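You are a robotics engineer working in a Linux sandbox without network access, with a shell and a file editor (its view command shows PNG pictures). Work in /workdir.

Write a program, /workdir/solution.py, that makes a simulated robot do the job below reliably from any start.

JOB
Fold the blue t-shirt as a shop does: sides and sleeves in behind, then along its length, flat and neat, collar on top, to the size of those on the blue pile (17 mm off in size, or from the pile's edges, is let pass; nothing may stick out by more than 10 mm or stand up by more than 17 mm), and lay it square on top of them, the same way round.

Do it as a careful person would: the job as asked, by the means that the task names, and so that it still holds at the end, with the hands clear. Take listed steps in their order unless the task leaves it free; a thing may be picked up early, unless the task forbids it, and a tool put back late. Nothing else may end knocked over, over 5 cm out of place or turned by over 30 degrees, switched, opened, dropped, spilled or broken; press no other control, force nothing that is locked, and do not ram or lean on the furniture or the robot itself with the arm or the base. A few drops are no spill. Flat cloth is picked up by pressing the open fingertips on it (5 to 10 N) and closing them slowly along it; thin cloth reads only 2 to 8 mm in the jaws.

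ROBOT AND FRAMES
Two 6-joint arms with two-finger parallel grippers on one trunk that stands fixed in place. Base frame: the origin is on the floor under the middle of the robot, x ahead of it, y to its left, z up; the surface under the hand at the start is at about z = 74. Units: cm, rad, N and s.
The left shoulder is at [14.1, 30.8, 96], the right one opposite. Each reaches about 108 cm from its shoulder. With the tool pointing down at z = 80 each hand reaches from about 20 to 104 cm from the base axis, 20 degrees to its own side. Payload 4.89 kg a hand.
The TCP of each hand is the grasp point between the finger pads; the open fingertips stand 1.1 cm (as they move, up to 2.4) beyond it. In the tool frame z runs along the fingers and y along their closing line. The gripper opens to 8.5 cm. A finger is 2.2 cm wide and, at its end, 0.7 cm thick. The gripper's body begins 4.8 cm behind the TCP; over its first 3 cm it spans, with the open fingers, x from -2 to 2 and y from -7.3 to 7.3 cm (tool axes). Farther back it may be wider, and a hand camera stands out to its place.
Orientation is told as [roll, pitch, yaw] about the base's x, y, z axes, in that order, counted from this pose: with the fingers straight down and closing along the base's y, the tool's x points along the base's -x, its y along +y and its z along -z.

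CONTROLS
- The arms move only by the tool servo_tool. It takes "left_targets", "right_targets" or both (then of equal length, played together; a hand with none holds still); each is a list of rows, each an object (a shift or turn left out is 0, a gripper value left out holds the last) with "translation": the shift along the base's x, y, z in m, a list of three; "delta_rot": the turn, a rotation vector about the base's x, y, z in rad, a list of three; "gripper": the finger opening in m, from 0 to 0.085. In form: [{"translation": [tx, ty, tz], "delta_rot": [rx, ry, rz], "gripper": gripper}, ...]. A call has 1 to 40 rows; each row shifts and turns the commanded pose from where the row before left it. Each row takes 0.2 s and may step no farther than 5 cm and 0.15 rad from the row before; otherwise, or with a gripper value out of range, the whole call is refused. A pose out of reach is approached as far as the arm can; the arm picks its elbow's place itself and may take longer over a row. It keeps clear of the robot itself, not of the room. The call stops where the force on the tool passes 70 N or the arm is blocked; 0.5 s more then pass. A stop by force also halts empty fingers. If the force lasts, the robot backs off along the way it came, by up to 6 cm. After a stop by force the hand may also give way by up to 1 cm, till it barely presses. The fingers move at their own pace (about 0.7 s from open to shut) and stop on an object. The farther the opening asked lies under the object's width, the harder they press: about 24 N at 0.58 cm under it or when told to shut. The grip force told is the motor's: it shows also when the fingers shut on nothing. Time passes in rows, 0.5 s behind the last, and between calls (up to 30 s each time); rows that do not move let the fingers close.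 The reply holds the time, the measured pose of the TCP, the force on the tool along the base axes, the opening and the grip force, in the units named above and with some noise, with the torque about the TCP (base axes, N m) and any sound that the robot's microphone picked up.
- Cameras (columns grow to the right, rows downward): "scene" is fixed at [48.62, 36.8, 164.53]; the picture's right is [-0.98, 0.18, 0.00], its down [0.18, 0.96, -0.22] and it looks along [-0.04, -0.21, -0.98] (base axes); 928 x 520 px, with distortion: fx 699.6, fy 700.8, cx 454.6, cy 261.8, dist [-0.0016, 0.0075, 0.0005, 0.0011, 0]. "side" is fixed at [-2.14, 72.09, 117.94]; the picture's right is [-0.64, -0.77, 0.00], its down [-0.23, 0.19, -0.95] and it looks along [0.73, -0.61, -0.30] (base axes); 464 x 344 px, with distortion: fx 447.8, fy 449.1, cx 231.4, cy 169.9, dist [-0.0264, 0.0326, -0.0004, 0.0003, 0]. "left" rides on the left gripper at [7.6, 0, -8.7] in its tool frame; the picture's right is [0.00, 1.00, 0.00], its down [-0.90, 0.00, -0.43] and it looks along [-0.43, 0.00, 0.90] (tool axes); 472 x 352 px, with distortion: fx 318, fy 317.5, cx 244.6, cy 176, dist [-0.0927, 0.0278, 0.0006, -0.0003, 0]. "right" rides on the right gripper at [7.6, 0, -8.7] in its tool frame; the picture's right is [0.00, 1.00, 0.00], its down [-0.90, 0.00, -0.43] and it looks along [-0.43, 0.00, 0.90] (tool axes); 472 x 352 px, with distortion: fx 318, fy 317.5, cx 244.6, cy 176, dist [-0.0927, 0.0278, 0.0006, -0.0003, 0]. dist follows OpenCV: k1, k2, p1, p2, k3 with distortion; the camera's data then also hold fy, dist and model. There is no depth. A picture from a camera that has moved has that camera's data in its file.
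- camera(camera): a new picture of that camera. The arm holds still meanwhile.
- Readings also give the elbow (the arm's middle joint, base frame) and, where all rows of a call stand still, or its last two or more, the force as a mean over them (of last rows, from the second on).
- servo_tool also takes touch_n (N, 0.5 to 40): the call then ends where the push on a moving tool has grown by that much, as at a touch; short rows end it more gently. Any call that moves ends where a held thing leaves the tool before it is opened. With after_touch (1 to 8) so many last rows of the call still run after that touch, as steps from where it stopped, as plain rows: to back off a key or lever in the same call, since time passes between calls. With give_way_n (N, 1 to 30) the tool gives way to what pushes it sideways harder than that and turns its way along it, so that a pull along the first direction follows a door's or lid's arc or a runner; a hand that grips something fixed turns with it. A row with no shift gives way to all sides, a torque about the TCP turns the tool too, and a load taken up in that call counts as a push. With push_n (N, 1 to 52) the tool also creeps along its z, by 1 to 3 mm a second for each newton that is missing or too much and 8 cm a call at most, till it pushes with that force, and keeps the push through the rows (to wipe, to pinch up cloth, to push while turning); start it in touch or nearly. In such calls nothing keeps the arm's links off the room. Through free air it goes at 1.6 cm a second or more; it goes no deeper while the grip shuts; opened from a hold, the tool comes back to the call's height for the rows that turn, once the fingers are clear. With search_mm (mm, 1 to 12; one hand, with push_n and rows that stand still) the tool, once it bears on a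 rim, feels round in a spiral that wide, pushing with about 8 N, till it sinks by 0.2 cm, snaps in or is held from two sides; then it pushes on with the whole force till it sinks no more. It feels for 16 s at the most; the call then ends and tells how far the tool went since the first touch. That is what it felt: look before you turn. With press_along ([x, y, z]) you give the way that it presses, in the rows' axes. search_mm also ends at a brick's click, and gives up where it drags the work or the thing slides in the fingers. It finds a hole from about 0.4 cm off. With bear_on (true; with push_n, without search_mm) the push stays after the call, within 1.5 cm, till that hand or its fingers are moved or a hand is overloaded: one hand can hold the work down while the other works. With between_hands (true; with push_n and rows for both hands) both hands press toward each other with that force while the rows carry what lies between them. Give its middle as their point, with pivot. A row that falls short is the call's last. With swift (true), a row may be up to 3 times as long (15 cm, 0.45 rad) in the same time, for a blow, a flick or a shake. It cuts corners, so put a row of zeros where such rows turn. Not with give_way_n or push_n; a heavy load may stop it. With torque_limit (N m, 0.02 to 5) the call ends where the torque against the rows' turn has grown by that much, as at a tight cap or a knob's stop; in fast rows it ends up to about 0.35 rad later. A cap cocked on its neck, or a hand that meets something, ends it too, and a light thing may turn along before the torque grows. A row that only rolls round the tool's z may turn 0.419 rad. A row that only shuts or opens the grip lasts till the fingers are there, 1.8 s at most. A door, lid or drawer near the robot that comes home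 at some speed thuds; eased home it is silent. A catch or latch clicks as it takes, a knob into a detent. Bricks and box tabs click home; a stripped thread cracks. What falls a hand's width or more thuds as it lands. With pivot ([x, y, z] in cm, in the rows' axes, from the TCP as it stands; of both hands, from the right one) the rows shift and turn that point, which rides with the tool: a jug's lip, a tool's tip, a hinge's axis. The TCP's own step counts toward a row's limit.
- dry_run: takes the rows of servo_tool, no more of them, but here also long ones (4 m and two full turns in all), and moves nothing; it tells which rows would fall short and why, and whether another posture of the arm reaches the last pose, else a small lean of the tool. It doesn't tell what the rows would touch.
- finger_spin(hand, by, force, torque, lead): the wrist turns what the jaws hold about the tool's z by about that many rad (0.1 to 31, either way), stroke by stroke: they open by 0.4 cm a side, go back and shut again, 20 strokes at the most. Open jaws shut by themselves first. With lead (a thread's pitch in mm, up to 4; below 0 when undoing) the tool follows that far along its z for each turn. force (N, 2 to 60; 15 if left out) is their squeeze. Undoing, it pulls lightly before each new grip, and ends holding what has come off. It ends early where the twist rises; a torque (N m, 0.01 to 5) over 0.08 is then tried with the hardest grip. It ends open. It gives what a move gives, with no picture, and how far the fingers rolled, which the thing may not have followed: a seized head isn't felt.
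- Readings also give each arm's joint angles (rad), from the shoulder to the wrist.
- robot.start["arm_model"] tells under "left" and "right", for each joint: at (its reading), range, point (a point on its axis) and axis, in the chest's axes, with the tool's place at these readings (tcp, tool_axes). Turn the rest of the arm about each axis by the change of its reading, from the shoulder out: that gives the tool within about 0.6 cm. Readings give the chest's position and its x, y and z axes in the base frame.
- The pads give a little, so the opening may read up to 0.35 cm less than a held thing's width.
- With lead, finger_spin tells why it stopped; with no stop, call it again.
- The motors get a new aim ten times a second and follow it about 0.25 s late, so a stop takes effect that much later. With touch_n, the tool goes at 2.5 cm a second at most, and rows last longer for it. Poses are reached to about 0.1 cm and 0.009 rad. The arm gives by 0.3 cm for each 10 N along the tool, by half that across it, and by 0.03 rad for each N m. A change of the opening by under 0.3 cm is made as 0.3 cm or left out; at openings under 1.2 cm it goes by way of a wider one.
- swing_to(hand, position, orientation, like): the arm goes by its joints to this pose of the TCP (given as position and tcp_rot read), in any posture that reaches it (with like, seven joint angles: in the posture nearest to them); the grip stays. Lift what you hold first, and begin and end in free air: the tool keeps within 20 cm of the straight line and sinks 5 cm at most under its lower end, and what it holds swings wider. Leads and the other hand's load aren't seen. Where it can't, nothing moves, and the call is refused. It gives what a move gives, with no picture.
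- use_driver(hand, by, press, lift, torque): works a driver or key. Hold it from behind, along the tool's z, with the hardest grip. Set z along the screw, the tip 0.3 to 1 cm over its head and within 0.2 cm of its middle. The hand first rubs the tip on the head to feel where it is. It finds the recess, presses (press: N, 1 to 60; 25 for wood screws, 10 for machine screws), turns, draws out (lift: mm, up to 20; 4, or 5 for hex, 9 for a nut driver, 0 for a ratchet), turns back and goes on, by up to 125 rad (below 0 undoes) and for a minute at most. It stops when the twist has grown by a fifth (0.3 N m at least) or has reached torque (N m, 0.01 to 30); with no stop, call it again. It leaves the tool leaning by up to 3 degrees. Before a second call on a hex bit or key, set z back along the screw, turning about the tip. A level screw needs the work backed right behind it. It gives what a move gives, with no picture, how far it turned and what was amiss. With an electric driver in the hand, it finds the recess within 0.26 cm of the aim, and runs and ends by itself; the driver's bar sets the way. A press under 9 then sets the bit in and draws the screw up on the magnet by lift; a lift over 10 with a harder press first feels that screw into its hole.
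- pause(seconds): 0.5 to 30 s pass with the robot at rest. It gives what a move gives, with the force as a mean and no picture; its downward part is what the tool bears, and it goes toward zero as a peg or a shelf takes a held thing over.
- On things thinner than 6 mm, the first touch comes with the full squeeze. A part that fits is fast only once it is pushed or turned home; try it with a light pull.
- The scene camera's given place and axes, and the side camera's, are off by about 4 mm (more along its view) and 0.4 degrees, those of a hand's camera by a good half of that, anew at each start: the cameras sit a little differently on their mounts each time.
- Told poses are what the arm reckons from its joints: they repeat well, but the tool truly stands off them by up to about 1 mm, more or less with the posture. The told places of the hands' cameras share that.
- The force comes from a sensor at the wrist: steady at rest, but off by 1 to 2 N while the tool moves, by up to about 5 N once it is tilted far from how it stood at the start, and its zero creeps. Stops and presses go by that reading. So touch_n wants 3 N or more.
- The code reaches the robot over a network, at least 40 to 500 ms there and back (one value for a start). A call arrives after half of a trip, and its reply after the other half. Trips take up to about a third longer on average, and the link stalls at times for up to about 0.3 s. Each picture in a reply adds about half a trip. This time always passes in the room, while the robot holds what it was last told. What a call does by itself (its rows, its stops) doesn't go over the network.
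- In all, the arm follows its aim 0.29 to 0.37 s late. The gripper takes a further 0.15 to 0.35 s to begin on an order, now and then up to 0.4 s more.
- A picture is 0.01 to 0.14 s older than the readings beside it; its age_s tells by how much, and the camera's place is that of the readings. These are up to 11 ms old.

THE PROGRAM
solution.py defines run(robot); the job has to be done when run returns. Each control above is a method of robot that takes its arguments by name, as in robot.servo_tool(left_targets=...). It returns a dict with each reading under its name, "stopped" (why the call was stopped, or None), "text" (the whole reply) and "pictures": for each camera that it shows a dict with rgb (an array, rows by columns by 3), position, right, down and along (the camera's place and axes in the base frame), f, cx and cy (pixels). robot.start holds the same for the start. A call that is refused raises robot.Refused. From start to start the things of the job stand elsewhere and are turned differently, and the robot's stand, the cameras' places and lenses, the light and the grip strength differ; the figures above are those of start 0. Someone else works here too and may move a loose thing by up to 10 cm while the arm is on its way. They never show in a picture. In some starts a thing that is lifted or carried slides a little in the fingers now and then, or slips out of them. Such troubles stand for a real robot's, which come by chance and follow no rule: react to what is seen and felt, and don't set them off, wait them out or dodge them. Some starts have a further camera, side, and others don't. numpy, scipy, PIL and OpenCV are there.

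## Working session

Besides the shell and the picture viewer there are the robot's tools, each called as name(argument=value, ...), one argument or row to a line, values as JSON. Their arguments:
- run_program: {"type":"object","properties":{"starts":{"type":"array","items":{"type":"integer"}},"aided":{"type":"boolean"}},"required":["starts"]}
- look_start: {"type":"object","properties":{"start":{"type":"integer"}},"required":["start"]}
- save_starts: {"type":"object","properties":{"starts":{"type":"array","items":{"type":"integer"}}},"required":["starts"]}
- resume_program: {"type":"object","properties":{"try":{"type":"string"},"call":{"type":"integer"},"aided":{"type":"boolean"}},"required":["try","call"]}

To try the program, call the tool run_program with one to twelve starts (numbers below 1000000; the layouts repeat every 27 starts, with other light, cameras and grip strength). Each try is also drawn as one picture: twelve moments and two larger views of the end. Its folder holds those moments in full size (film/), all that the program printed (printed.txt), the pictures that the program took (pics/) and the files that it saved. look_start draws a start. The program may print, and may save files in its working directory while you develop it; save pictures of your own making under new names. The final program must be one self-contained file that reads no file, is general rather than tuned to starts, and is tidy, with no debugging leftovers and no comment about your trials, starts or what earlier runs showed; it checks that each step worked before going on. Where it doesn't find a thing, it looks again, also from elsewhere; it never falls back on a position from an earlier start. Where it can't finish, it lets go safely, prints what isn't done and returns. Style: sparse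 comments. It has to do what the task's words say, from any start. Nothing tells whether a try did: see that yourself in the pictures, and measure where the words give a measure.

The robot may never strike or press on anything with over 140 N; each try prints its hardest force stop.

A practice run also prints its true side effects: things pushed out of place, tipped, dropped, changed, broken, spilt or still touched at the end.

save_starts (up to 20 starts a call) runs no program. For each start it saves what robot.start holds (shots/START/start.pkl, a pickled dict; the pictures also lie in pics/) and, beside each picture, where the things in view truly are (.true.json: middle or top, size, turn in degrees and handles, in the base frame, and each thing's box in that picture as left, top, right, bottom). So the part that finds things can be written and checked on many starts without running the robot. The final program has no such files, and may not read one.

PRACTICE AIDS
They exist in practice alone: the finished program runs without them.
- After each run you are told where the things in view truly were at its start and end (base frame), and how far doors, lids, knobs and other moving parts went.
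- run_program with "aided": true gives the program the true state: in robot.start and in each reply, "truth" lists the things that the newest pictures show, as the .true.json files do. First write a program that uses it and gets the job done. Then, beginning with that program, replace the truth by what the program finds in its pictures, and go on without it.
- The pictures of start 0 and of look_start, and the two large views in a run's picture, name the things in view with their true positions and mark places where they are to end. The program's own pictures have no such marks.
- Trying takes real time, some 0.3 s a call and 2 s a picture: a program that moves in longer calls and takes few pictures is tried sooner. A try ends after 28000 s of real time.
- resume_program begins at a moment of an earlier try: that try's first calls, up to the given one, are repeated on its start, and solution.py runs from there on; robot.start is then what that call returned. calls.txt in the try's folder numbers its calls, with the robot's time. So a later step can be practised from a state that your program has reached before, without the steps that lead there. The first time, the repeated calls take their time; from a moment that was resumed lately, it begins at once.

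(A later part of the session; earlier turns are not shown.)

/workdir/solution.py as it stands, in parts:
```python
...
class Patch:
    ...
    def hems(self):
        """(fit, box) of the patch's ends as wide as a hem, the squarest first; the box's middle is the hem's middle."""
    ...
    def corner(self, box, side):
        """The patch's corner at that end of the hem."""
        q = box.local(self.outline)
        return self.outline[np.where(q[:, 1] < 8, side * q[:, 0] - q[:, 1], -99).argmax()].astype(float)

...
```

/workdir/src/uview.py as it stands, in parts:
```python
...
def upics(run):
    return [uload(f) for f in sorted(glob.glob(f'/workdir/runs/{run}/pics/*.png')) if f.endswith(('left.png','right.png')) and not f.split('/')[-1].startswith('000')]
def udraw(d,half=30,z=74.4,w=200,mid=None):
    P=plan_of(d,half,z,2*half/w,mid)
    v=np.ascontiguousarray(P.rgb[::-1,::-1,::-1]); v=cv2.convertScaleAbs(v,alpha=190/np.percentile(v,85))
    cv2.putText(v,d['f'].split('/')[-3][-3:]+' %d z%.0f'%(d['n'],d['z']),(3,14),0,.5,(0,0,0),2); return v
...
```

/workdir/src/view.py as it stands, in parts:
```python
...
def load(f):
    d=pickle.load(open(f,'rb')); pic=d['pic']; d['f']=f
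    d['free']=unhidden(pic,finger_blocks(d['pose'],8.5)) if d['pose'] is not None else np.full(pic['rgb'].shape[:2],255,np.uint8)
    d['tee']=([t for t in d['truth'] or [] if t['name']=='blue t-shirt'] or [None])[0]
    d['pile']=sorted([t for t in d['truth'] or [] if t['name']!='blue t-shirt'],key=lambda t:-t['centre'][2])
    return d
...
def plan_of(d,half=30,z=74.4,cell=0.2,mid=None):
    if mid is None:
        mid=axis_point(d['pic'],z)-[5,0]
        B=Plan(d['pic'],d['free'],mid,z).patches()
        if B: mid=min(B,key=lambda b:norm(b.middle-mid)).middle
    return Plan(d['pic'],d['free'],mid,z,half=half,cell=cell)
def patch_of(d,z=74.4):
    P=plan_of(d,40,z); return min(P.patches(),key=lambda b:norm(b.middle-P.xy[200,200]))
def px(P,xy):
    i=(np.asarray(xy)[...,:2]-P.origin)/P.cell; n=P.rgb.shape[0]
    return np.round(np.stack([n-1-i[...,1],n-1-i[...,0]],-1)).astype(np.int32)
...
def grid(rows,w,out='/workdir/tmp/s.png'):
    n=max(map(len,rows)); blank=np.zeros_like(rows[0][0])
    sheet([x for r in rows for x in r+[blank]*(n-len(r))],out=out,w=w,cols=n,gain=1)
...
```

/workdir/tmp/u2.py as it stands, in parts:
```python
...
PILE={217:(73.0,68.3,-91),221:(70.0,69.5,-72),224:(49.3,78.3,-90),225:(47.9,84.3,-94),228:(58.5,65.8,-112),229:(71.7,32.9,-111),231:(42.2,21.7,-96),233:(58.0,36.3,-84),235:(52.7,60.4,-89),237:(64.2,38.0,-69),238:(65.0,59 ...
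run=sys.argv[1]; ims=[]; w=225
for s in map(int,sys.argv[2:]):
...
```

run_program(
  starts=[245,246,249,250,254,257,259,263,266,269],
  aided=false,
)

```text
start 245: the program ran to its end; ended at 320 s after 145 calls; force stops 0; side effects: none; picture: runs/028_start245/film.png
truly, at the start (base frame, cm): blue t-shirt middle [81.1, -6.3, 76.6], its own corners (two of the hem, then the upper outer ends) [[82.7, -7.3, 74.1], [80.5, -1.0, 74.1], [79.0, 3.0, 74.5], [86.2, -14.7, 74.1]], the middle of its top edge [83.2, 5.0, 74.1], 24% lying open
truly, at the end (base frame, cm): blue t-shirt middle [90.9, 39.2, 81.5], its own corners (two of the hem, then the upper outer ends) [[98.6, 43.5, 81.5], [98.9, 37.1, 81.8], [93.4, 31.9, 81.1], [92.9, 44.1, 81.1]], the middle of its top edge [101.1, 42.8, 80.4], 27% lying open

start 246: the program ran to its end; ended at 344 s after 149 calls; force stops 0; side effects: none; picture: runs/028_start246/film.png
truly, at the start (base frame, cm): blue t-shirt middle [54.9, 31.4, 76.6], its own corners (two of the hem, then the upper outer ends) [[56.8, 31.0, 74.1], [52.6, 36.2, 74.1], [49.9, 39.5, 74.5], [62.5, 25.1, 74.1]], the middle of its top edge [53.3, 42.8, 74.1], 24% lying open; folded blue t-shirt middle [57.2, 65.9, 79.2], turned -116.0 degrees; folded blue t-shirt middle [57.0, 65.5, 77.1], turned -114.0 degrees; folded blue t-shirt middle [57.7, 65.9, 75.0], turned -117.0 degrees
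truly, at the end (base frame, cm): blue t-shirt middle [56.4, 65.6, 81.4], its own corners (two of the hem, then the upper outer ends) [[64.8, 66.1, 80.8], [62.1, 62.2, 80.9], [60.9, 59.8, 81.2], [63.0, 73.6, 80.3]], the middle of its top edge [67.7, 60.3, 79.9], 31% lying open; folded blue t-shirt middle [57.2, 66.1, 79.2], turned -116.0 degrees; folded blue t-shirt middle [57.0, 65.5, 77.1], turned -115.0 degrees; folded blue t-shirt middle [57.7, 65.9, 75.0], turned -117.0 degrees

start 249: the program ran to its end; ended at 303 s after 144 calls; force stops 0; side effects: none; picture: runs/028_start249/film.png
truly, at the start (base frame, cm): blue t-shirt middle [62.9, -6.8, 76.6], its own corners (two of the hem, then the upper outer ends) [[64.5, -7.8, 74.1], [62.3, -1.5, 74.1], [60.8, 2.5, 74.5], [68.0, -15.3, 74.1]], the middle of its top edge [65.1, 4.5, 74.1], 24% lying open; folded blue t-shirt middle [59.5, 34.8, 79.2], turned -108.0 degrees; folded blue t-shirt middle [59.5, 33.8, 77.1], turned -107.0 degrees; folded blue t-shirt middle [60.2, 34.4, 75.0], turned -110.0 degrees
truly, at the end (base frame, cm): blue t-shirt middle [58.8, 34.2, 81.4], its own corners (two of the hem, then the upper outer ends) [[66.5, 35.1, 80.9], [64.3, 28.2, 80.9], [65.4, 37.1, 82.4], [64.1, 38.2, 81.2]], the middle of its top edge [70.1, 31.1, 80.4], 29% lying open; folded blue t-shirt middle [59.5, 34.9, 79.2], turned -109.0 degrees; folded blue t-shirt middle [59.5, 33.7, 77.1], turned -107.0 degrees; folded blue t-shirt middle [60.1, 34.3, 75.0], turned -110.0 degrees

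start 250: the program ran to its end; ended at 367 s after 143 calls; force stops 0; side effects: none; picture: runs/028_start250/film.png
truly, at the start (base frame, cm): blue t-shirt middle [62.0, 38.9, 76.6], its own corners (two of the hem, then the upper outer ends) [[63.7, 38.0, 74.1], [60.8, 44.1, 74.1], [59.0, 47.9, 74.5], [67.9, 30.9, 74.1]], the middle of its top edge [63.0, 50.3, 74.1], 24% lying open
truly, at the end (base frame, cm): blue t-shirt middle [52.8, 84.4, 81.4], its own corners (two of the hem, then the upper outer ends) [[59.5, 90.6, 80.9], [60.5, 85.2, 81.1], [61.8, 79.5, 81.8], [53.2, 89.3, 81.1]], the middle of its top edge [63.5, 89.1, 80.4], 29% lying open

start 254: the program ran to its end; ended at 917 s after 352 calls; force stops 0; side effects: none; picture: runs/028_start254/film.png
truly, at the start (base frame, cm): blue t-shirt middle [53.5, 35.8, 76.6], its own corners (two of the hem, then the upper outer ends) [[54.9, 34.4, 74.1], [54.0, 41.1, 74.1], [53.5, 45.3, 74.5], [56.6, 26.4, 74.1]], the middle of its top edge [58.1, 46.3, 74.1], 24% lying open; folded blue t-shirt middle [52.1, 73.4, 79.2], turned -105.0 degrees; folded blue t-shirt middle [52.2, 72.2, 77.1], turned -104.0 degrees; folded blue t-shirt middle [52.9, 72.8, 75.0], turned -106.0 degrees
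truly, at the end (base frame, cm): blue t-shirt middle [69.5, -2.7, 74.6], its own corners (two of the hem, then the upper outer ends) [[66.0, 20.7, 74.2], [88.2, 12.9, 74.2], [83.7, -13.2, 74.1], [44.6, -3.2, 75.0]], the middle of its top edge [63.1, -20.3, 74.9], 86% lying open; folded blue t-shirt middle [52.1, 73.4, 79.2], turned -105.0 degrees; folded blue t-shirt middle [52.2, 72.2, 77.1], turned -104.0 degrees
Starting anew: the folded shirt isn't of the pile's size and shape
Not done: the shirt could not be spread

start 257: the program ran to its end; ended at 352 s after 154 calls; force stops 0; side effects: none; picture: runs/028_start257/film.png
truly, at the start (base frame, cm): blue t-shirt middle [50.1, 33.4, 76.6], its own corners (two of the hem, then the upper outer ends) [[51.7, 32.3, 74.1], [49.8, 38.7, 74.1], [48.5, 42.7, 74.5], [54.7, 24.6, 74.1]], the middle of its top edge [52.9, 44.5, 74.1], 24% lying open; folded blue t-shirt middle [52.3, 75.3, 79.2], turned -64.0 degrees; folded blue t-shirt middle [52.9, 74.4, 77.1], turned -63.0 degrees; folded blue t-shirt middle [53.1, 75.2, 75.0], turned -66.0 degrees
truly, at the end (base frame, cm): blue t-shirt middle [51.6, 74.8, 81.4], its own corners (two of the hem, then the upper outer ends) [[57.0, 79.6, 81.5], [59.0, 76.0, 81.2], [58.1, 70.1, 81.1], [53.0, 83.1, 81.1]], the middle of its top edge [62.6, 78.9, 80.4], 29% lying open; folded blue t-shirt middle [52.2, 75.7, 79.2], turned -66.0 degrees

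start 259: the program ran to its end; ended at 483 s after 192 calls; force stops 0; side effects: none; picture: runs/028_start259/film.png
truly, at the start (base frame, cm): blue t-shirt middle [52.4, 33.1, 76.6], its own corners (two of the hem, then the upper outer ends) [[54.3, 32.7, 74.1], [50.1, 37.9, 74.1], [47.5, 41.2, 74.5], [60.0, 26.7, 74.1]], the middle of its top edge [50.9, 44.5, 74.1], 24% lying open; folded blue t-shirt middle [44.2, 68.0, 79.2], turned -67.0 degrees; folded blue t-shirt middle [44.9, 67.1, 77.1], turned -66.0 degrees; folded blue t-shirt middle [45.2, 68.1, 75.0], turned -69.0 degrees
truly, at the end (base frame, cm): blue t-shirt middle [43.6, 68.6, 81.4], its own corners (two of the hem, then the upper outer ends) [[50.5, 71.8, 81.1], [52.6, 67.9, 80.9], [46.7, 74.6, 82.5], [45.4, 75.6, 81.1]], the middle of its top edge [54.4, 72.1, 80.4], 28% lying open; folded blue t-shirt middle [44.1, 68.3, 79.2], turned -68.0 degrees; folded blue t-shirt middle [44.9, 67.1, 77.1], turned -66.0 degrees; folded blue t-shirt middle [45.2, 68.1, 75.0], turned -69.0 degrees
Starting anew: the sides were not folded in evenly

start 263: the program ran to its end; ended at 1194 s after 426 calls; force stops 0; side effects: none; picture: runs/028_start263/film.png
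truly, at the start (base frame, cm): blue t-shirt middle [64.2, 33.9, 76.6], its own corners (two of the hem, then the upper outer ends) [[66.0, 33.3, 74.1], [62.5, 39.0, 74.1], [60.3, 42.6, 74.5], [71.0, 26.7, 74.1]], the middle of its top edge [64.0, 45.4, 74.1], 24% lying open; folded blue t-shirt middle [49.4, 80.9, 79.2], turned -94.0 degrees; folded blue t-shirt middle [49.8, 80.0, 77.1], turned -92.0 degrees; folded blue t-shirt middle [50.3, 80.4, 75.0], turned -95.0 degrees
truly, at the end (base frame, cm): blue t-shirt middle [66.9, 0.1, 74.5], its own corners (two of the hem, then the upper outer ends) [[87.0, -17.5, 74.2], [63.8, -19.7, 74.7], [43.1, 4.7, 74.5], [87.2, 17.2, 74.3]], the middle of its top edge [60.9, 18.2, 74.2], 92% lying open
Starting anew: the shirt doesn't lie square on the pile
Not done: the shirt could not be spread

start 266: the program ran to its end; ended at 969 s after 395 calls; force stops 0; side effects: none; picture: runs/028_start266/film.png
truly, at the start (base frame, cm): blue t-shirt middle [66.1, 26.0, 76.6], its own corners (two of the hem, then the upper outer ends) [[67.7, 24.8, 74.1], [66.0, 31.3, 74.1], [64.9, 35.4, 74.5], [70.4, 17.0, 74.1]], the middle of its top edge [69.3, 37.0, 74.1], 24% lying open; folded blue t-shirt middle [63.5, 55.6, 79.2], turned -61.0 degrees; folded blue t-shirt middle [64.1, 54.7, 77.1], turned -60.0 degrees; folded blue t-shirt middle [64.3, 55.5, 75.0], turned -62.0 degrees
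truly, at the end (base frame, cm): blue t-shirt middle [68.7, 0.6, 74.4], its own corners (two of the hem, then the upper outer ends) [[91.5, 14.1, 74.8], [90.0, -15.5, 74.5], [57.0, -22.4, 74.6], [56.3, 16.2, 75.2]], the middle of its top edge [48.9, 1.3, 74.2], 94% lying open; folded blue t-shirt middle [63.4, 55.9, 79.2], turned -62.0 degrees; folded blue t-shirt middle [64.2, 54.6, 77.1], turned -60.0 degrees; folded blue t-shirt middle [64.4, 55.4, 75.0], turned -62.0 degrees
Starting anew: the shirt doesn't lie square on the pile
Not done: the shirt could not be spread

start 269: the program ran to its end; ended at 322 s after 128 calls; force stops 0; side effects: none; picture: runs/028_start269/film.png
truly, at the start (base frame, cm): blue t-shirt middle [71.1, 2.9, 76.6], its own corners (two of the hem, then the upper outer ends) [[72.5, 1.6, 74.1], [71.4, 8.2, 74.1], [70.7, 12.4, 74.5], [74.5, -6.4, 74.1]], the middle of its top edge [75.3, 13.6, 74.1], 24% lying open; folded blue t-shirt middle [71.5, 43.0, 79.2], turned -97.0 degrees; folded blue t-shirt middle [71.8, 41.8, 77.1], turned -96.0 degrees; folded blue t-shirt middle [72.4, 42.1, 75.0], turned -99.0 degrees
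truly, at the end (base frame, cm): blue t-shirt middle [71.1, 43.5, 81.4], its own corners (two of the hem, then the upper outer ends) [[79.4, 45.5, 81.6], [78.5, 40.0, 81.1], [73.8, 43.5, 80.7], [73.3, 53.4, 80.6]], the middle of its top edge [82.5, 41.9, 80.4], 30% lying open; folded blue t-shirt middle [71.5, 42.9, 79.2], turned -97.0 degrees
```

```bash
cd /workdir; cat tmp/u3.py; cat src/uview.py; python3 tmp/u3.py 028 254 263 266 | cut -c1-200
```

```text
import sys; sys.path.insert(0,'/workdir/src')
from uview import *
run=sys.argv[1]; rows=[]; w=180
for s in map(int,sys.argv[2:]):
    D=[d for d in upics(f'{run}_start{s}') if d['z']>122 and d['n']>10]
    ims=[udraw(d,28,w=w) for d in D]; rows+=[ims[i:i+10] for i in range(0,len(ims),10)]
grid(rows,w,'/workdir/tmp/s2.png')
import sys,json; sys.path.insert(0,'/workdir/src')
from view import *
def uload(f):
    pic=json.load(open(f[:-4]+'.json')); pic={k:(np.array(v,float) if isinstance(v,list) else v) for k,v in pic.items()}
    pic['rgb']=cv2.imread(f)[...,::-1].copy()
    R=Rot.from_matrix(np.column_stack([pic['right'],pic['down'],pic['along']])@CAMERA_AXES.T).as_matrix(); pose=pic['position']-R@CAMERA_AT,R
    return dict(pic=pic,pose=pose,f=f,n=int(f.split('/')[-1][:3]),tee=None,free=unhidden(pic,finger_blocks(pose,8.5)),z=pic['position'][2])
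def upics(run):
    return [uload(f) for f in sorted(glob.glob(f'/workdir/runs/{run}/pics/*.png')) if f.endswith(('left.png','right.png')) and not f.split('/')[-1].startswith('000')]
def udraw(d,half=30,z=74.4,w=200,mid=None):
    P=plan_of(d,half,z,2*half/w,mid)
    v=np.ascontiguousarray(P.rgb[::-1,::-1,::-1]); v=cv2.convertScaleAbs(v,alpha=190/np.percentile(v,85))
    cv2.putText(v,d['f'].split('/')[-3][-3:]+' %d z%.0f'%(d['n'],d['z']),(3,14),0,.5,(0,0,0),2); return v
def rect(d,box,z,half=15,w=300):
    u,v=np.meshgrid(np.linspace(half,-half,w),np.linspace(half,-half,w))
    pts=np.dstack([box.place(u[...,None],v[...,None]),np.full(u.shape,z)]); uv=project(d['pic'],pts).astype(np.float32)
    im=cv2.remap(d['pic']['rgb'],uv[...,0],uv[...,1],cv2.INTER_LINEAR)[...,::-1]
    return cv2.convertScaleAbs(np.ascontiguousarray(im),alpha=190/np.percentile(im,85))
def frame(im,wd,ln,col,half=15,du=0):
    w=im.shape[0]; k=w/2/half
    cv2.rectangle(im,(int(w/2-(wd/2+du)*k),int(w/2-ln/2*k)),(int(w/2+(wd/2-du)*k),int(w/2+ln/2*k)),col,1)
```

View /workdir/tmp/s2.png

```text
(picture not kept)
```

```bash
cd /workdir; cat > tmp/piles.py <<'E'
PILE.update({246:(57.2,66.1,-116),249:(59.5,34.9,-109),257:(52.2,75.7,-66),259:(44.1,68.3,-68),269:(71.5,42.9,-97),263:(49.4,80.9,-94),266:(63.5,55.6,-61)})
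E
python3 - <<'E'
import json,glob
for n in (2,7):
    T={}
    for f in glob.glob(f'/workdir/shots/{n}/pics/*.true.json'):
        for t in json.load(open(f))['things']: T[(t['name'],tuple(t['centre']))]=t.get('yaw')
    print(n,T)
E
sed -i 's/^run=sys.argv\[1\]; ims=\[\]; w=225/exec(open("\/workdir\/tmp\/piles.py").read()); run=sys.argv[1]; ims=[]; w=225/' tmp/u2.py
python3 tmp/u2.py 028 246 249 257 259 263 266 269; cp tmp/s1.png tmp/s3.png; python3 tmp/u1.py 028 246 249 257 259 269; sed -n 60,186p src/b_sight.py; head -30 runs/028_start254/calls.txt
```

```text
2 {('blue t-shirt', (81.1, -6.3, 76.6)): None, ('folded blue t-shirt', (90.9, 39.9, 79.2)): -84.0, ('folded blue t-shirt', (91.5, 39.8, 77.1)): -82.0, ('folded blue t-shirt', (92.0, 40.3, 75.0)): -85.0}
7 {('blue t-shirt', (62.0, 38.8, 76.6)): None, ('folded blue t-shirt', (53.6, 84.5, 79.2)): -72.0, ('folded blue t-shirt', (54.2, 84.0, 77.1)): -71.0, ('folded blue t-shirt', (54.6, 84.9, 75.0)): -74.0}
246 137 size 18.8 x 22.7 centre [-0.6  0.3] turn 3.6 over L 0.5 R 1.0 top 0.4 bottom -0.2 motif [-1.2 -2.6]
246 182 size 19.2 x 23.5 centre [-1.2  0.7] turn 3.4 over L -0.3 R 1.4 top 0.6 bottom -0.3 motif [-1.7 -2. ]
249 174 size 18.4 x 23.1 centre [-1.2  1.3] turn 3.3 over L -0.7 R 1.2 top 1.6 bottom -1.1 motif [-1.  -1.4]
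257 126 size 18.0 x 22.6 centre [-0.  -0.6] turn -0.2 over L 0.4 R 0.1 top -0.8 bottom 0.5 motif [ 0.7 -3.2]
257 187 size 18.5 x 23.1 centre [-0.7 -0.3] turn -1.6 over L -0.3 R 1.0 top -0.4 bottom 0.5 motif [-0.2 -2.7]
259 201 size 17.4 x 22.1 centre [-0.  -0.1] turn 0.8 over L -0.1 R -0.5 top -0.5 bottom -0.2 motif [ 1.6 -3.4]
259 230 size 18.0 x 22.9 centre [0.2 0.3] turn 0.2 over L -0.1 R -0.5 top 0.3 bottom -0.3 motif [ 1.6 -2.6]
263 123 size 18.2 x 21.6 centre [0.4 0.1] turn 4.9 over L 0.9 R -0.4 top -0.2 bottom -0.8 motif [-0.3 -3.3]
263 214 size 18.9 x 21.7 centre [ 0.6 -0.2] turn 8.3 over L 2.0 R -0.2 top -0.4 bottom -0.2 motif [-0.2 -3.8]
266 125 size 19.3 x 22.8 centre [0.  0.1] turn -2.0 over L 1.0 R 1.4 top -0.2 bottom 0.2 motif [ 2.3 -3.3]
266 170 size 19.6 x 23.0 centre [-0.7 -0.1] turn 0.3 over L 0.4 R 1.7 top -0.0 bottom 0.1 motif [ 1.3 -3.3]
269 130 size 19.4 x 22.6 centre [0.3 0.5] turn 3.0 over L 1.5 R 0.2 top 0.5 bottom -0.5 motif [ 0.9 -2.6]
269 160 size 19.6 x 22.6 centre [-0.2  0.6] turn 2.3 over L 0.5 R 0.7 top 0.5 bottom -0.8 motif [ 0.8 -2.1]
246 views 5 size 19.2 x 23.5 centre [-1.2  0.7] turn 3.4 over L -0.3 R 1.4 top 0.6 bottom -0.3 own 0.7 height med 2.1 p99.5 2.8
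249 views 5 size 18.4 x 23.1 centre [-1.2  1.3] turn 3.3 over L -0.7 R 1.2 top 1.6 bottom -1.1 own 0.4 height med 2.0 p99.5 2.7
257 views 5 size 18.5 x 23.1 centre [-0.7 -0.3] turn -1.6 over L -0.3 R 1.0 top -0.4 bottom 0.5 own 0.7 height med 2.6 p99.5 3.4
259 views 5 size 18.0 x 22.9 centre [0.2 0.3] turn 0.2 over L -0.1 R -0.5 top 0.3 bottom -0.3 own 0.1 height med 2.2 p99.5 2.8
269 views 5 size 19.6 x 22.6 centre [-0.2  0.6] turn 2.3 over L 0.5 R 0.7 top 0.5 bottom -0.8 own 0.3 height med 2.3 p99.5 3.0
        blue = ndi.binary_opening(self.seen & (blueness > 0.27), iterations=2)
        around_motif = ndi.binary_dilation(self.motif, iterations=round(0.9 / cell))
        self.cloth = ndi.binary_fill_holes(blue | around_motif & ndi.binary_closing(blue, iterations=round(5 / cell)))

    def patches(self, least=90.0):
        labels, n = ndi.label(self.cloth)
        areas = np.bincount(labels.ravel()) * self.cell ** 2
        return [Patch(self, labels == i) for i in range(1, n + 1) if areas[i] > least]

    def sample(self, field, xy):
        index = (np.asarray(xy, float) - self.origin) / self.cell
        return ndi.map_coordinates(field.astype(np.float32), np.moveaxis(index, -1, 0), order=1, mode="nearest")

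    def near_edge(self):
        """(certainty, x) of the table's edge on the robot's side: a step from dark floor to light top."""
        grey = np.log(self.grey)
        usable = self.seen & ~ndi.binary_dilation(self.cloth, iterations=round(3 / self.cell))
        usable = usable[4:] & usable[:-4]
        step = np.where(usable, np.clip(grey[4:] - grey[:-4], -0.3, 0.3), 0).sum(1)
        step = ndi.uniform_filter1d(step / np.maximum(usable.sum(1), 40 / self.cell), 3)
        x = self.xy[2:-2, 0, 0]
        row = np.where((x > 17.5) & (x < 70), step, 0).argmax()
        return step[row], x[row]


class Patch:
    """One patch of cloth in a plan."""

    def __init__(self, plan, mask):
        self.plan, self.mask = plan, mask
        self.area = mask.sum() * plan.cell ** 2
        self.middle = plan.xy[mask].mean(0)
        line = max(cv2.findContours(mask.astype(np.uint8), cv2.RETR_EXTERNAL, cv2.CHAIN_APPROX_NONE)[0], key=len)
        self.outline = (plan.origin + plan.cell * line[:, 0, ::-1]).astype(np.float32)
        rim = ndi.binary_dilation(mask, iterations=3)
        self.whole = plan.seen[rim].all() and not (rim[[0, -1]].any() or rim[:, [0, -1]].any())
        motif = plan.motif & mask
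        self.motif = plan.xy[motif].mean(0) if motif.sum() * plan.cell ** 2 > 8 else None
        self.squareness = self.area / np.prod(cv2.minAreaRect(self.outline)[1])

    def tips(self):
        return cv2.approxPolyDP(cv2.convexHull(self.outline), 0.4, True)[:, 0].astype(float)

    def ends(self):
        d = norm(self.outline[:, None] - self.outline[None])
        return self.outline[list(np.unravel_index(d.argmax(), d.shape))].astype(float)

    def inward(self, tip, reach=4.0):
        inside = self.plan.xy[self.mask]
        return unit(inside[norm(inside - tip) < reach].mean(0) - tip)

    def extent(self, box, axis, sign, places):
        """How far the patch goes from the box's middle along +-u (axis 0) or +-v (1), at places on the other axis."""
        q = box.local(self.outline)
        near = abs(q[:, 1 - axis] - np.asarray(places, float)[..., None]) < 0.25
        return np.where(near, sign * q[:, axis], -50).max(-1) + self.plan.cell / 2

    def squared(self, box, rows):
        """The box moved and turned to lie midway between the patch's sides at these rows."""
        for _ in range(2):
            left, right = self.extent(box, 0, 1, rows), self.extent(box, 0, -1, rows)
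            slope, shift = np.polyfit(rows, (left - right) / 2, 1)
            box = Box(box.place(shift, 0), box.along + slope * box.across, np.median(left + right))
        return box

    def box(self, toward):
        """The rectangle of a folded shirt whose collar lies about toward that way."""
        middle, size, angle = cv2.minAreaRect(self.outline)
        turns = max(range(4), key=lambda k: heading(np.radians(angle + 90 * k)) @ toward)
        rows = np.linspace(-0.36, 0.3, 20) * size[turns % 2]
        box = self.squared(Box(middle, heading(np.radians(angle + 90 * turns))), rows)
        columns = np.linspace(-0.4, 0.4, 40) * box.width
        low, high = np.median(self.extent(box, 1, -1, columns)), self.extent(box, 1, 1, columns).max()
        return Box(box.place(0, (high - low) / 2), box.along, box.width, high + low)

    def hems(self):
        """(fit, box) of the patch's ends as wide as a hem, the squarest first; the box's middle is the hem's middle."""
        u, v = np.meshgrid(np.arange(-22, 22, 0.5), np.arange(-4, 19, 0.5))
        found = []
        for a, b in itertools.permutations(self.tips(), 2):
            box = Box((a + b) / 2, perp(b - a), norm(b - a))
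            if 22 < box.width < 34 and box.local(self.middle)[1] > 7 and box.local(self.outline)[:, 1].min() > -6:
                cloth = self.plan.sample(self.mask, box.place(u[..., None], v[..., None])) > 0.5
                model = (v > 0) & (abs(u) < box.width / 2 + 0.05 * v)
                found.append(((cloth & model).sum() / (cloth | model).sum(), box))
        found.sort(key=lambda option: -option[0])
        return [(fit, a) for i, (fit, a) in enumerate(found) if all(a.along @ b.along < 0.8 for _, b in found[:i])]

    def corner(self, box, side):
        """The patch's corner at that end of the hem."""
        q = box.local(self.outline)
        return self.outline[np.where(q[:, 1] < 8, side * q[:, 0] - q[:, 1], -99).argmax()].astype(float)

    def spread(self, hem):
        """The box of a spread shirt, with its middle on the hem and its whole length."""
        box = self.squared(hem, np.linspace(2, 21, 20))
        low = np.median(self.extent(box, 1, -1, np.linspace(-11, 11, 23)))
        return Box(box.place(0, -low), box.along, box.width, box.local(self.outline)[:, 1].max() + low)


def crossing(first, second):
    """Where the sight lines to the motif in two patches meet."""
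    eyes = [patch.plan.eye for patch in (first, second)]
    rays = [at(patch.motif, patch.plan.z) - eye for patch, eye in zip((first, second), eyes)]
    share = np.linalg.lstsq(np.column_stack([rays[0], -rays[1]]), eyes[1] - eyes[0], rcond=None)[0]
    return eyes[0] + share[0] * rays[0]


def relief(views, box, cell=0.25):
    """(u, v, z) of points of the cloth on box, found where its grain agrees in all views (picture, free pixels)."""
    u, v = np.meshgrid(*(np.arange(-half, half, cell) for half in (box.width / 2, box.length / 2 - 1)))
    xy = box.place(u[..., None], v[..., None])
    grains = []
    for pic, free in views:
        grey = np.log(pic["rgb"].astype(np.float32).sum(2) + 10)
        grain = cv2.GaussianBlur(grey, (0, 0), 0.8) - cv2.GaussianBlur(grey, (0, 0), 3.5)
        grains.append(grain * (free > 0) / np.sqrt(cv2.GaussianBlur(grain ** 2, (0, 0), 2.5) + 1e-5))
    levels, scores = box.top + np.arange(0, 6.5, 0.1), []
    for z in levels:
        points = np.dstack([xy, np.full(u.shape, z)])
        seen = np.array([cv2.remap(grain, project(pic, points).astype(np.float32), None, cv2.INTER_LINEAR)
                         for (pic, _), grain in zip(views, grains)])
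        joint, single = (cv2.GaussianBlur(x, (0, 0), 0.6 / cell) for x in (seen.sum(0) ** 2, (seen ** 2).sum(0)))
        scores.append((joint - single) / ((len(views) - 1) * single + 1e-3))
    score = np.max(scores, 0)
    sure = ndi.binary_erosion(score >= 0.7 * np.median(score), iterations=2, border_value=1)
    return u[sure], v[sure], ndi.median_filter(levels[np.argmax(scores, 0)], 5)[sure]
1 2.0 s servo_tool
2 2.1 s camera
3 2.4 s camera
4 4.8 s servo_tool
5 4.9 s camera
6 6.6 s servo_tool
7 6.7 s camera
8 8.2 s servo_tool
9 8.3 s camera
10 11.0 s servo_tool
11 11.1 s camera
12 15.6 s servo_tool
13 15.7 s camera
14 17.3 s servo_tool
15 21.6 s servo_tool
16 25.8 s servo_tool
17 28.1 s servo_tool
18 32.8 s servo_tool
19 35.5 s servo_tool
20 36.6 s servo_tool
21 41.2 s servo_tool
22 41.3 s camera
23 45.4 s servo_tool
24 45.5 s camera
25 47.0 s servo_tool
26 50.7 s servo_tool
27 53.8 s servo_tool
28 56.3 s servo_tool
29 61.0 s servo_tool
30 62.9 s servo_tool
```

View /workdir/tmp/s3.png

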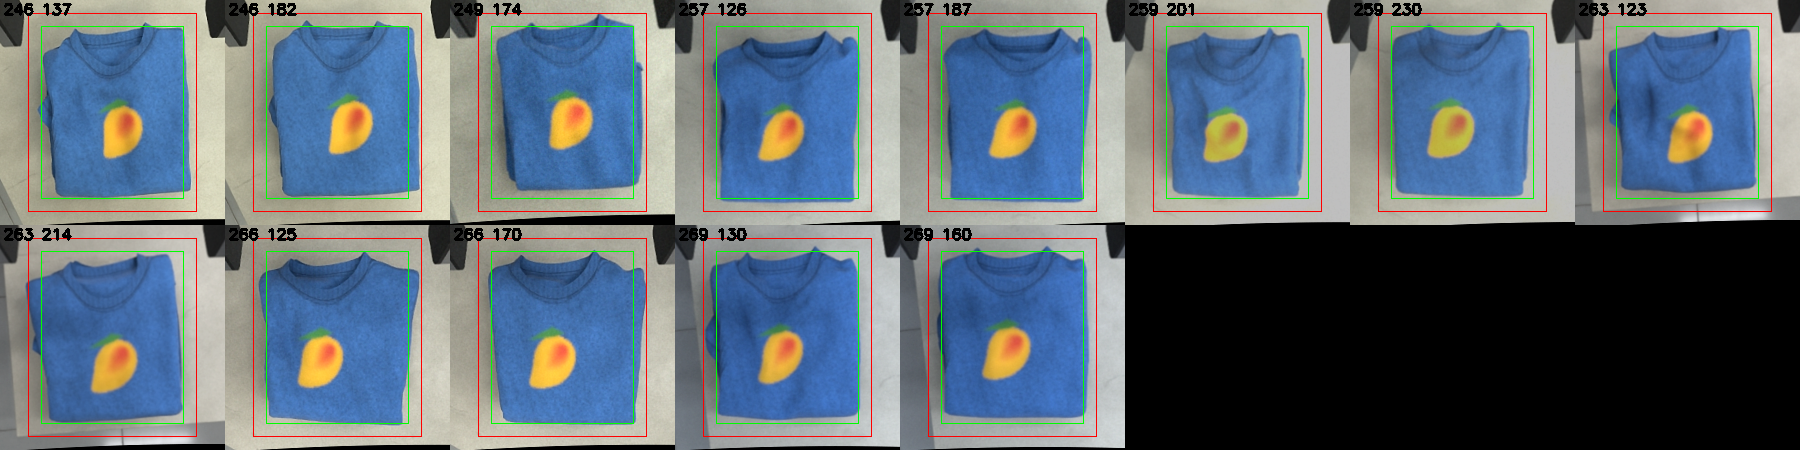

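```bash
cd /workdir; cat >> tmp/piles.py <<'E'
PILE.update({245:(90.9,39.9,-84),250:(53.6,84.5,-72)})
E
python3 tmp/u1.py 028 245 246 249 250 257 259 269; cp tmp/s1.png tmp/s3.png
cat > tmp/u9.py <<'E'
import sys; sys.path.insert(0,'/workdir/src'); sys.path.insert(0,'/workdir')
from uview import *
import solution as S
ims=[]; w=210
run=sys.argv[1]
for spec in sys.argv[2:]:
    s,a,b=map(int,spec.split(':'))
    D=[d for d in upics(f'{run}_start{s}') if d['z']>122 and a<=d['n']<=b]
    D=[d for i,d in enumerate(D) if not(i+1<len(D) and D[i+1]['n']-d['n']<=2)]
    for d in D:
        p=patch_of(d); P=plan_of(d,28,74.4,56/w); im=udraw(d,28,w=w)
        H=p.hems() if p.area>.35*42.5**2 else []
        for k,(fit,hem) in enumerate(H[:3]):
            if fit<.75: continue
            c=[px(P,p.corner(hem,side)).tolist() for side in (1,-1)]; col=[(0,0,255),(0,200,255),(0,255,0)][k]
            cv2.line(im,tuple(c[0]),tuple(c[1]),col,2); cv2.putText(im,'%.2f/%.0f'%(fit,hem.width),(2+70*k,w-4),0,.45,tuple(.7*x for x in col),2)
        cv2.putText(im,'%d'%p.area,(w-42,14),0,.45,(0,0,0),1); ims.append(im)
grid([ims[i:i+9] for i in range(0,len(ims),9)],w,'/workdir/tmp/s2.png')
E
python3 tmp/u9.py 028 254:28:117 254:148:400 263:227:480
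```

```text
245 views 5 size 18.3 x 22.0 centre [0.4 0. ] turn -0.5 over L 0.3 R -0.4 top -0.5 bottom -0.4 own 0.3 height med 1.8 p99.5 2.5
246 views 5 size 19.2 x 23.5 centre [-1.2  0.7] turn 3.4 over L -0.3 R 1.4 top 0.6 bottom -0.3 own 0.7 height med 2.1 p99.5 2.8
249 views 5 size 18.4 x 23.1 centre [-1.2  1.3] turn 3.3 over L -0.7 R 1.2 top 1.6 bottom -1.1 own 0.4 height med 2.0 p99.5 2.7
250 views 5 size 18.4 x 23.0 centre [-0.   0.4] turn 1.5 over L 0.0 R -0.1 top 0.3 bottom -0.4 own 0.1 height med 2.1 p99.5 2.8
257 views 5 size 18.5 x 23.1 centre [-0.7 -0.3] turn -1.6 over L -0.3 R 1.0 top -0.4 bottom 0.5 own 0.7 height med 2.6 p99.5 3.4
259 views 5 size 18.0 x 22.9 centre [0.2 0.3] turn 0.2 over L -0.1 R -0.5 top 0.3 bottom -0.3 own 0.1 height med 2.2 p99.5 2.8
269 views 5 size 19.6 x 22.6 centre [-0.2  0.6] turn 2.3 over L 0.5 R 0.7 top 0.5 bottom -0.8 own 0.3 height med 2.3 p99.5 3.0
```

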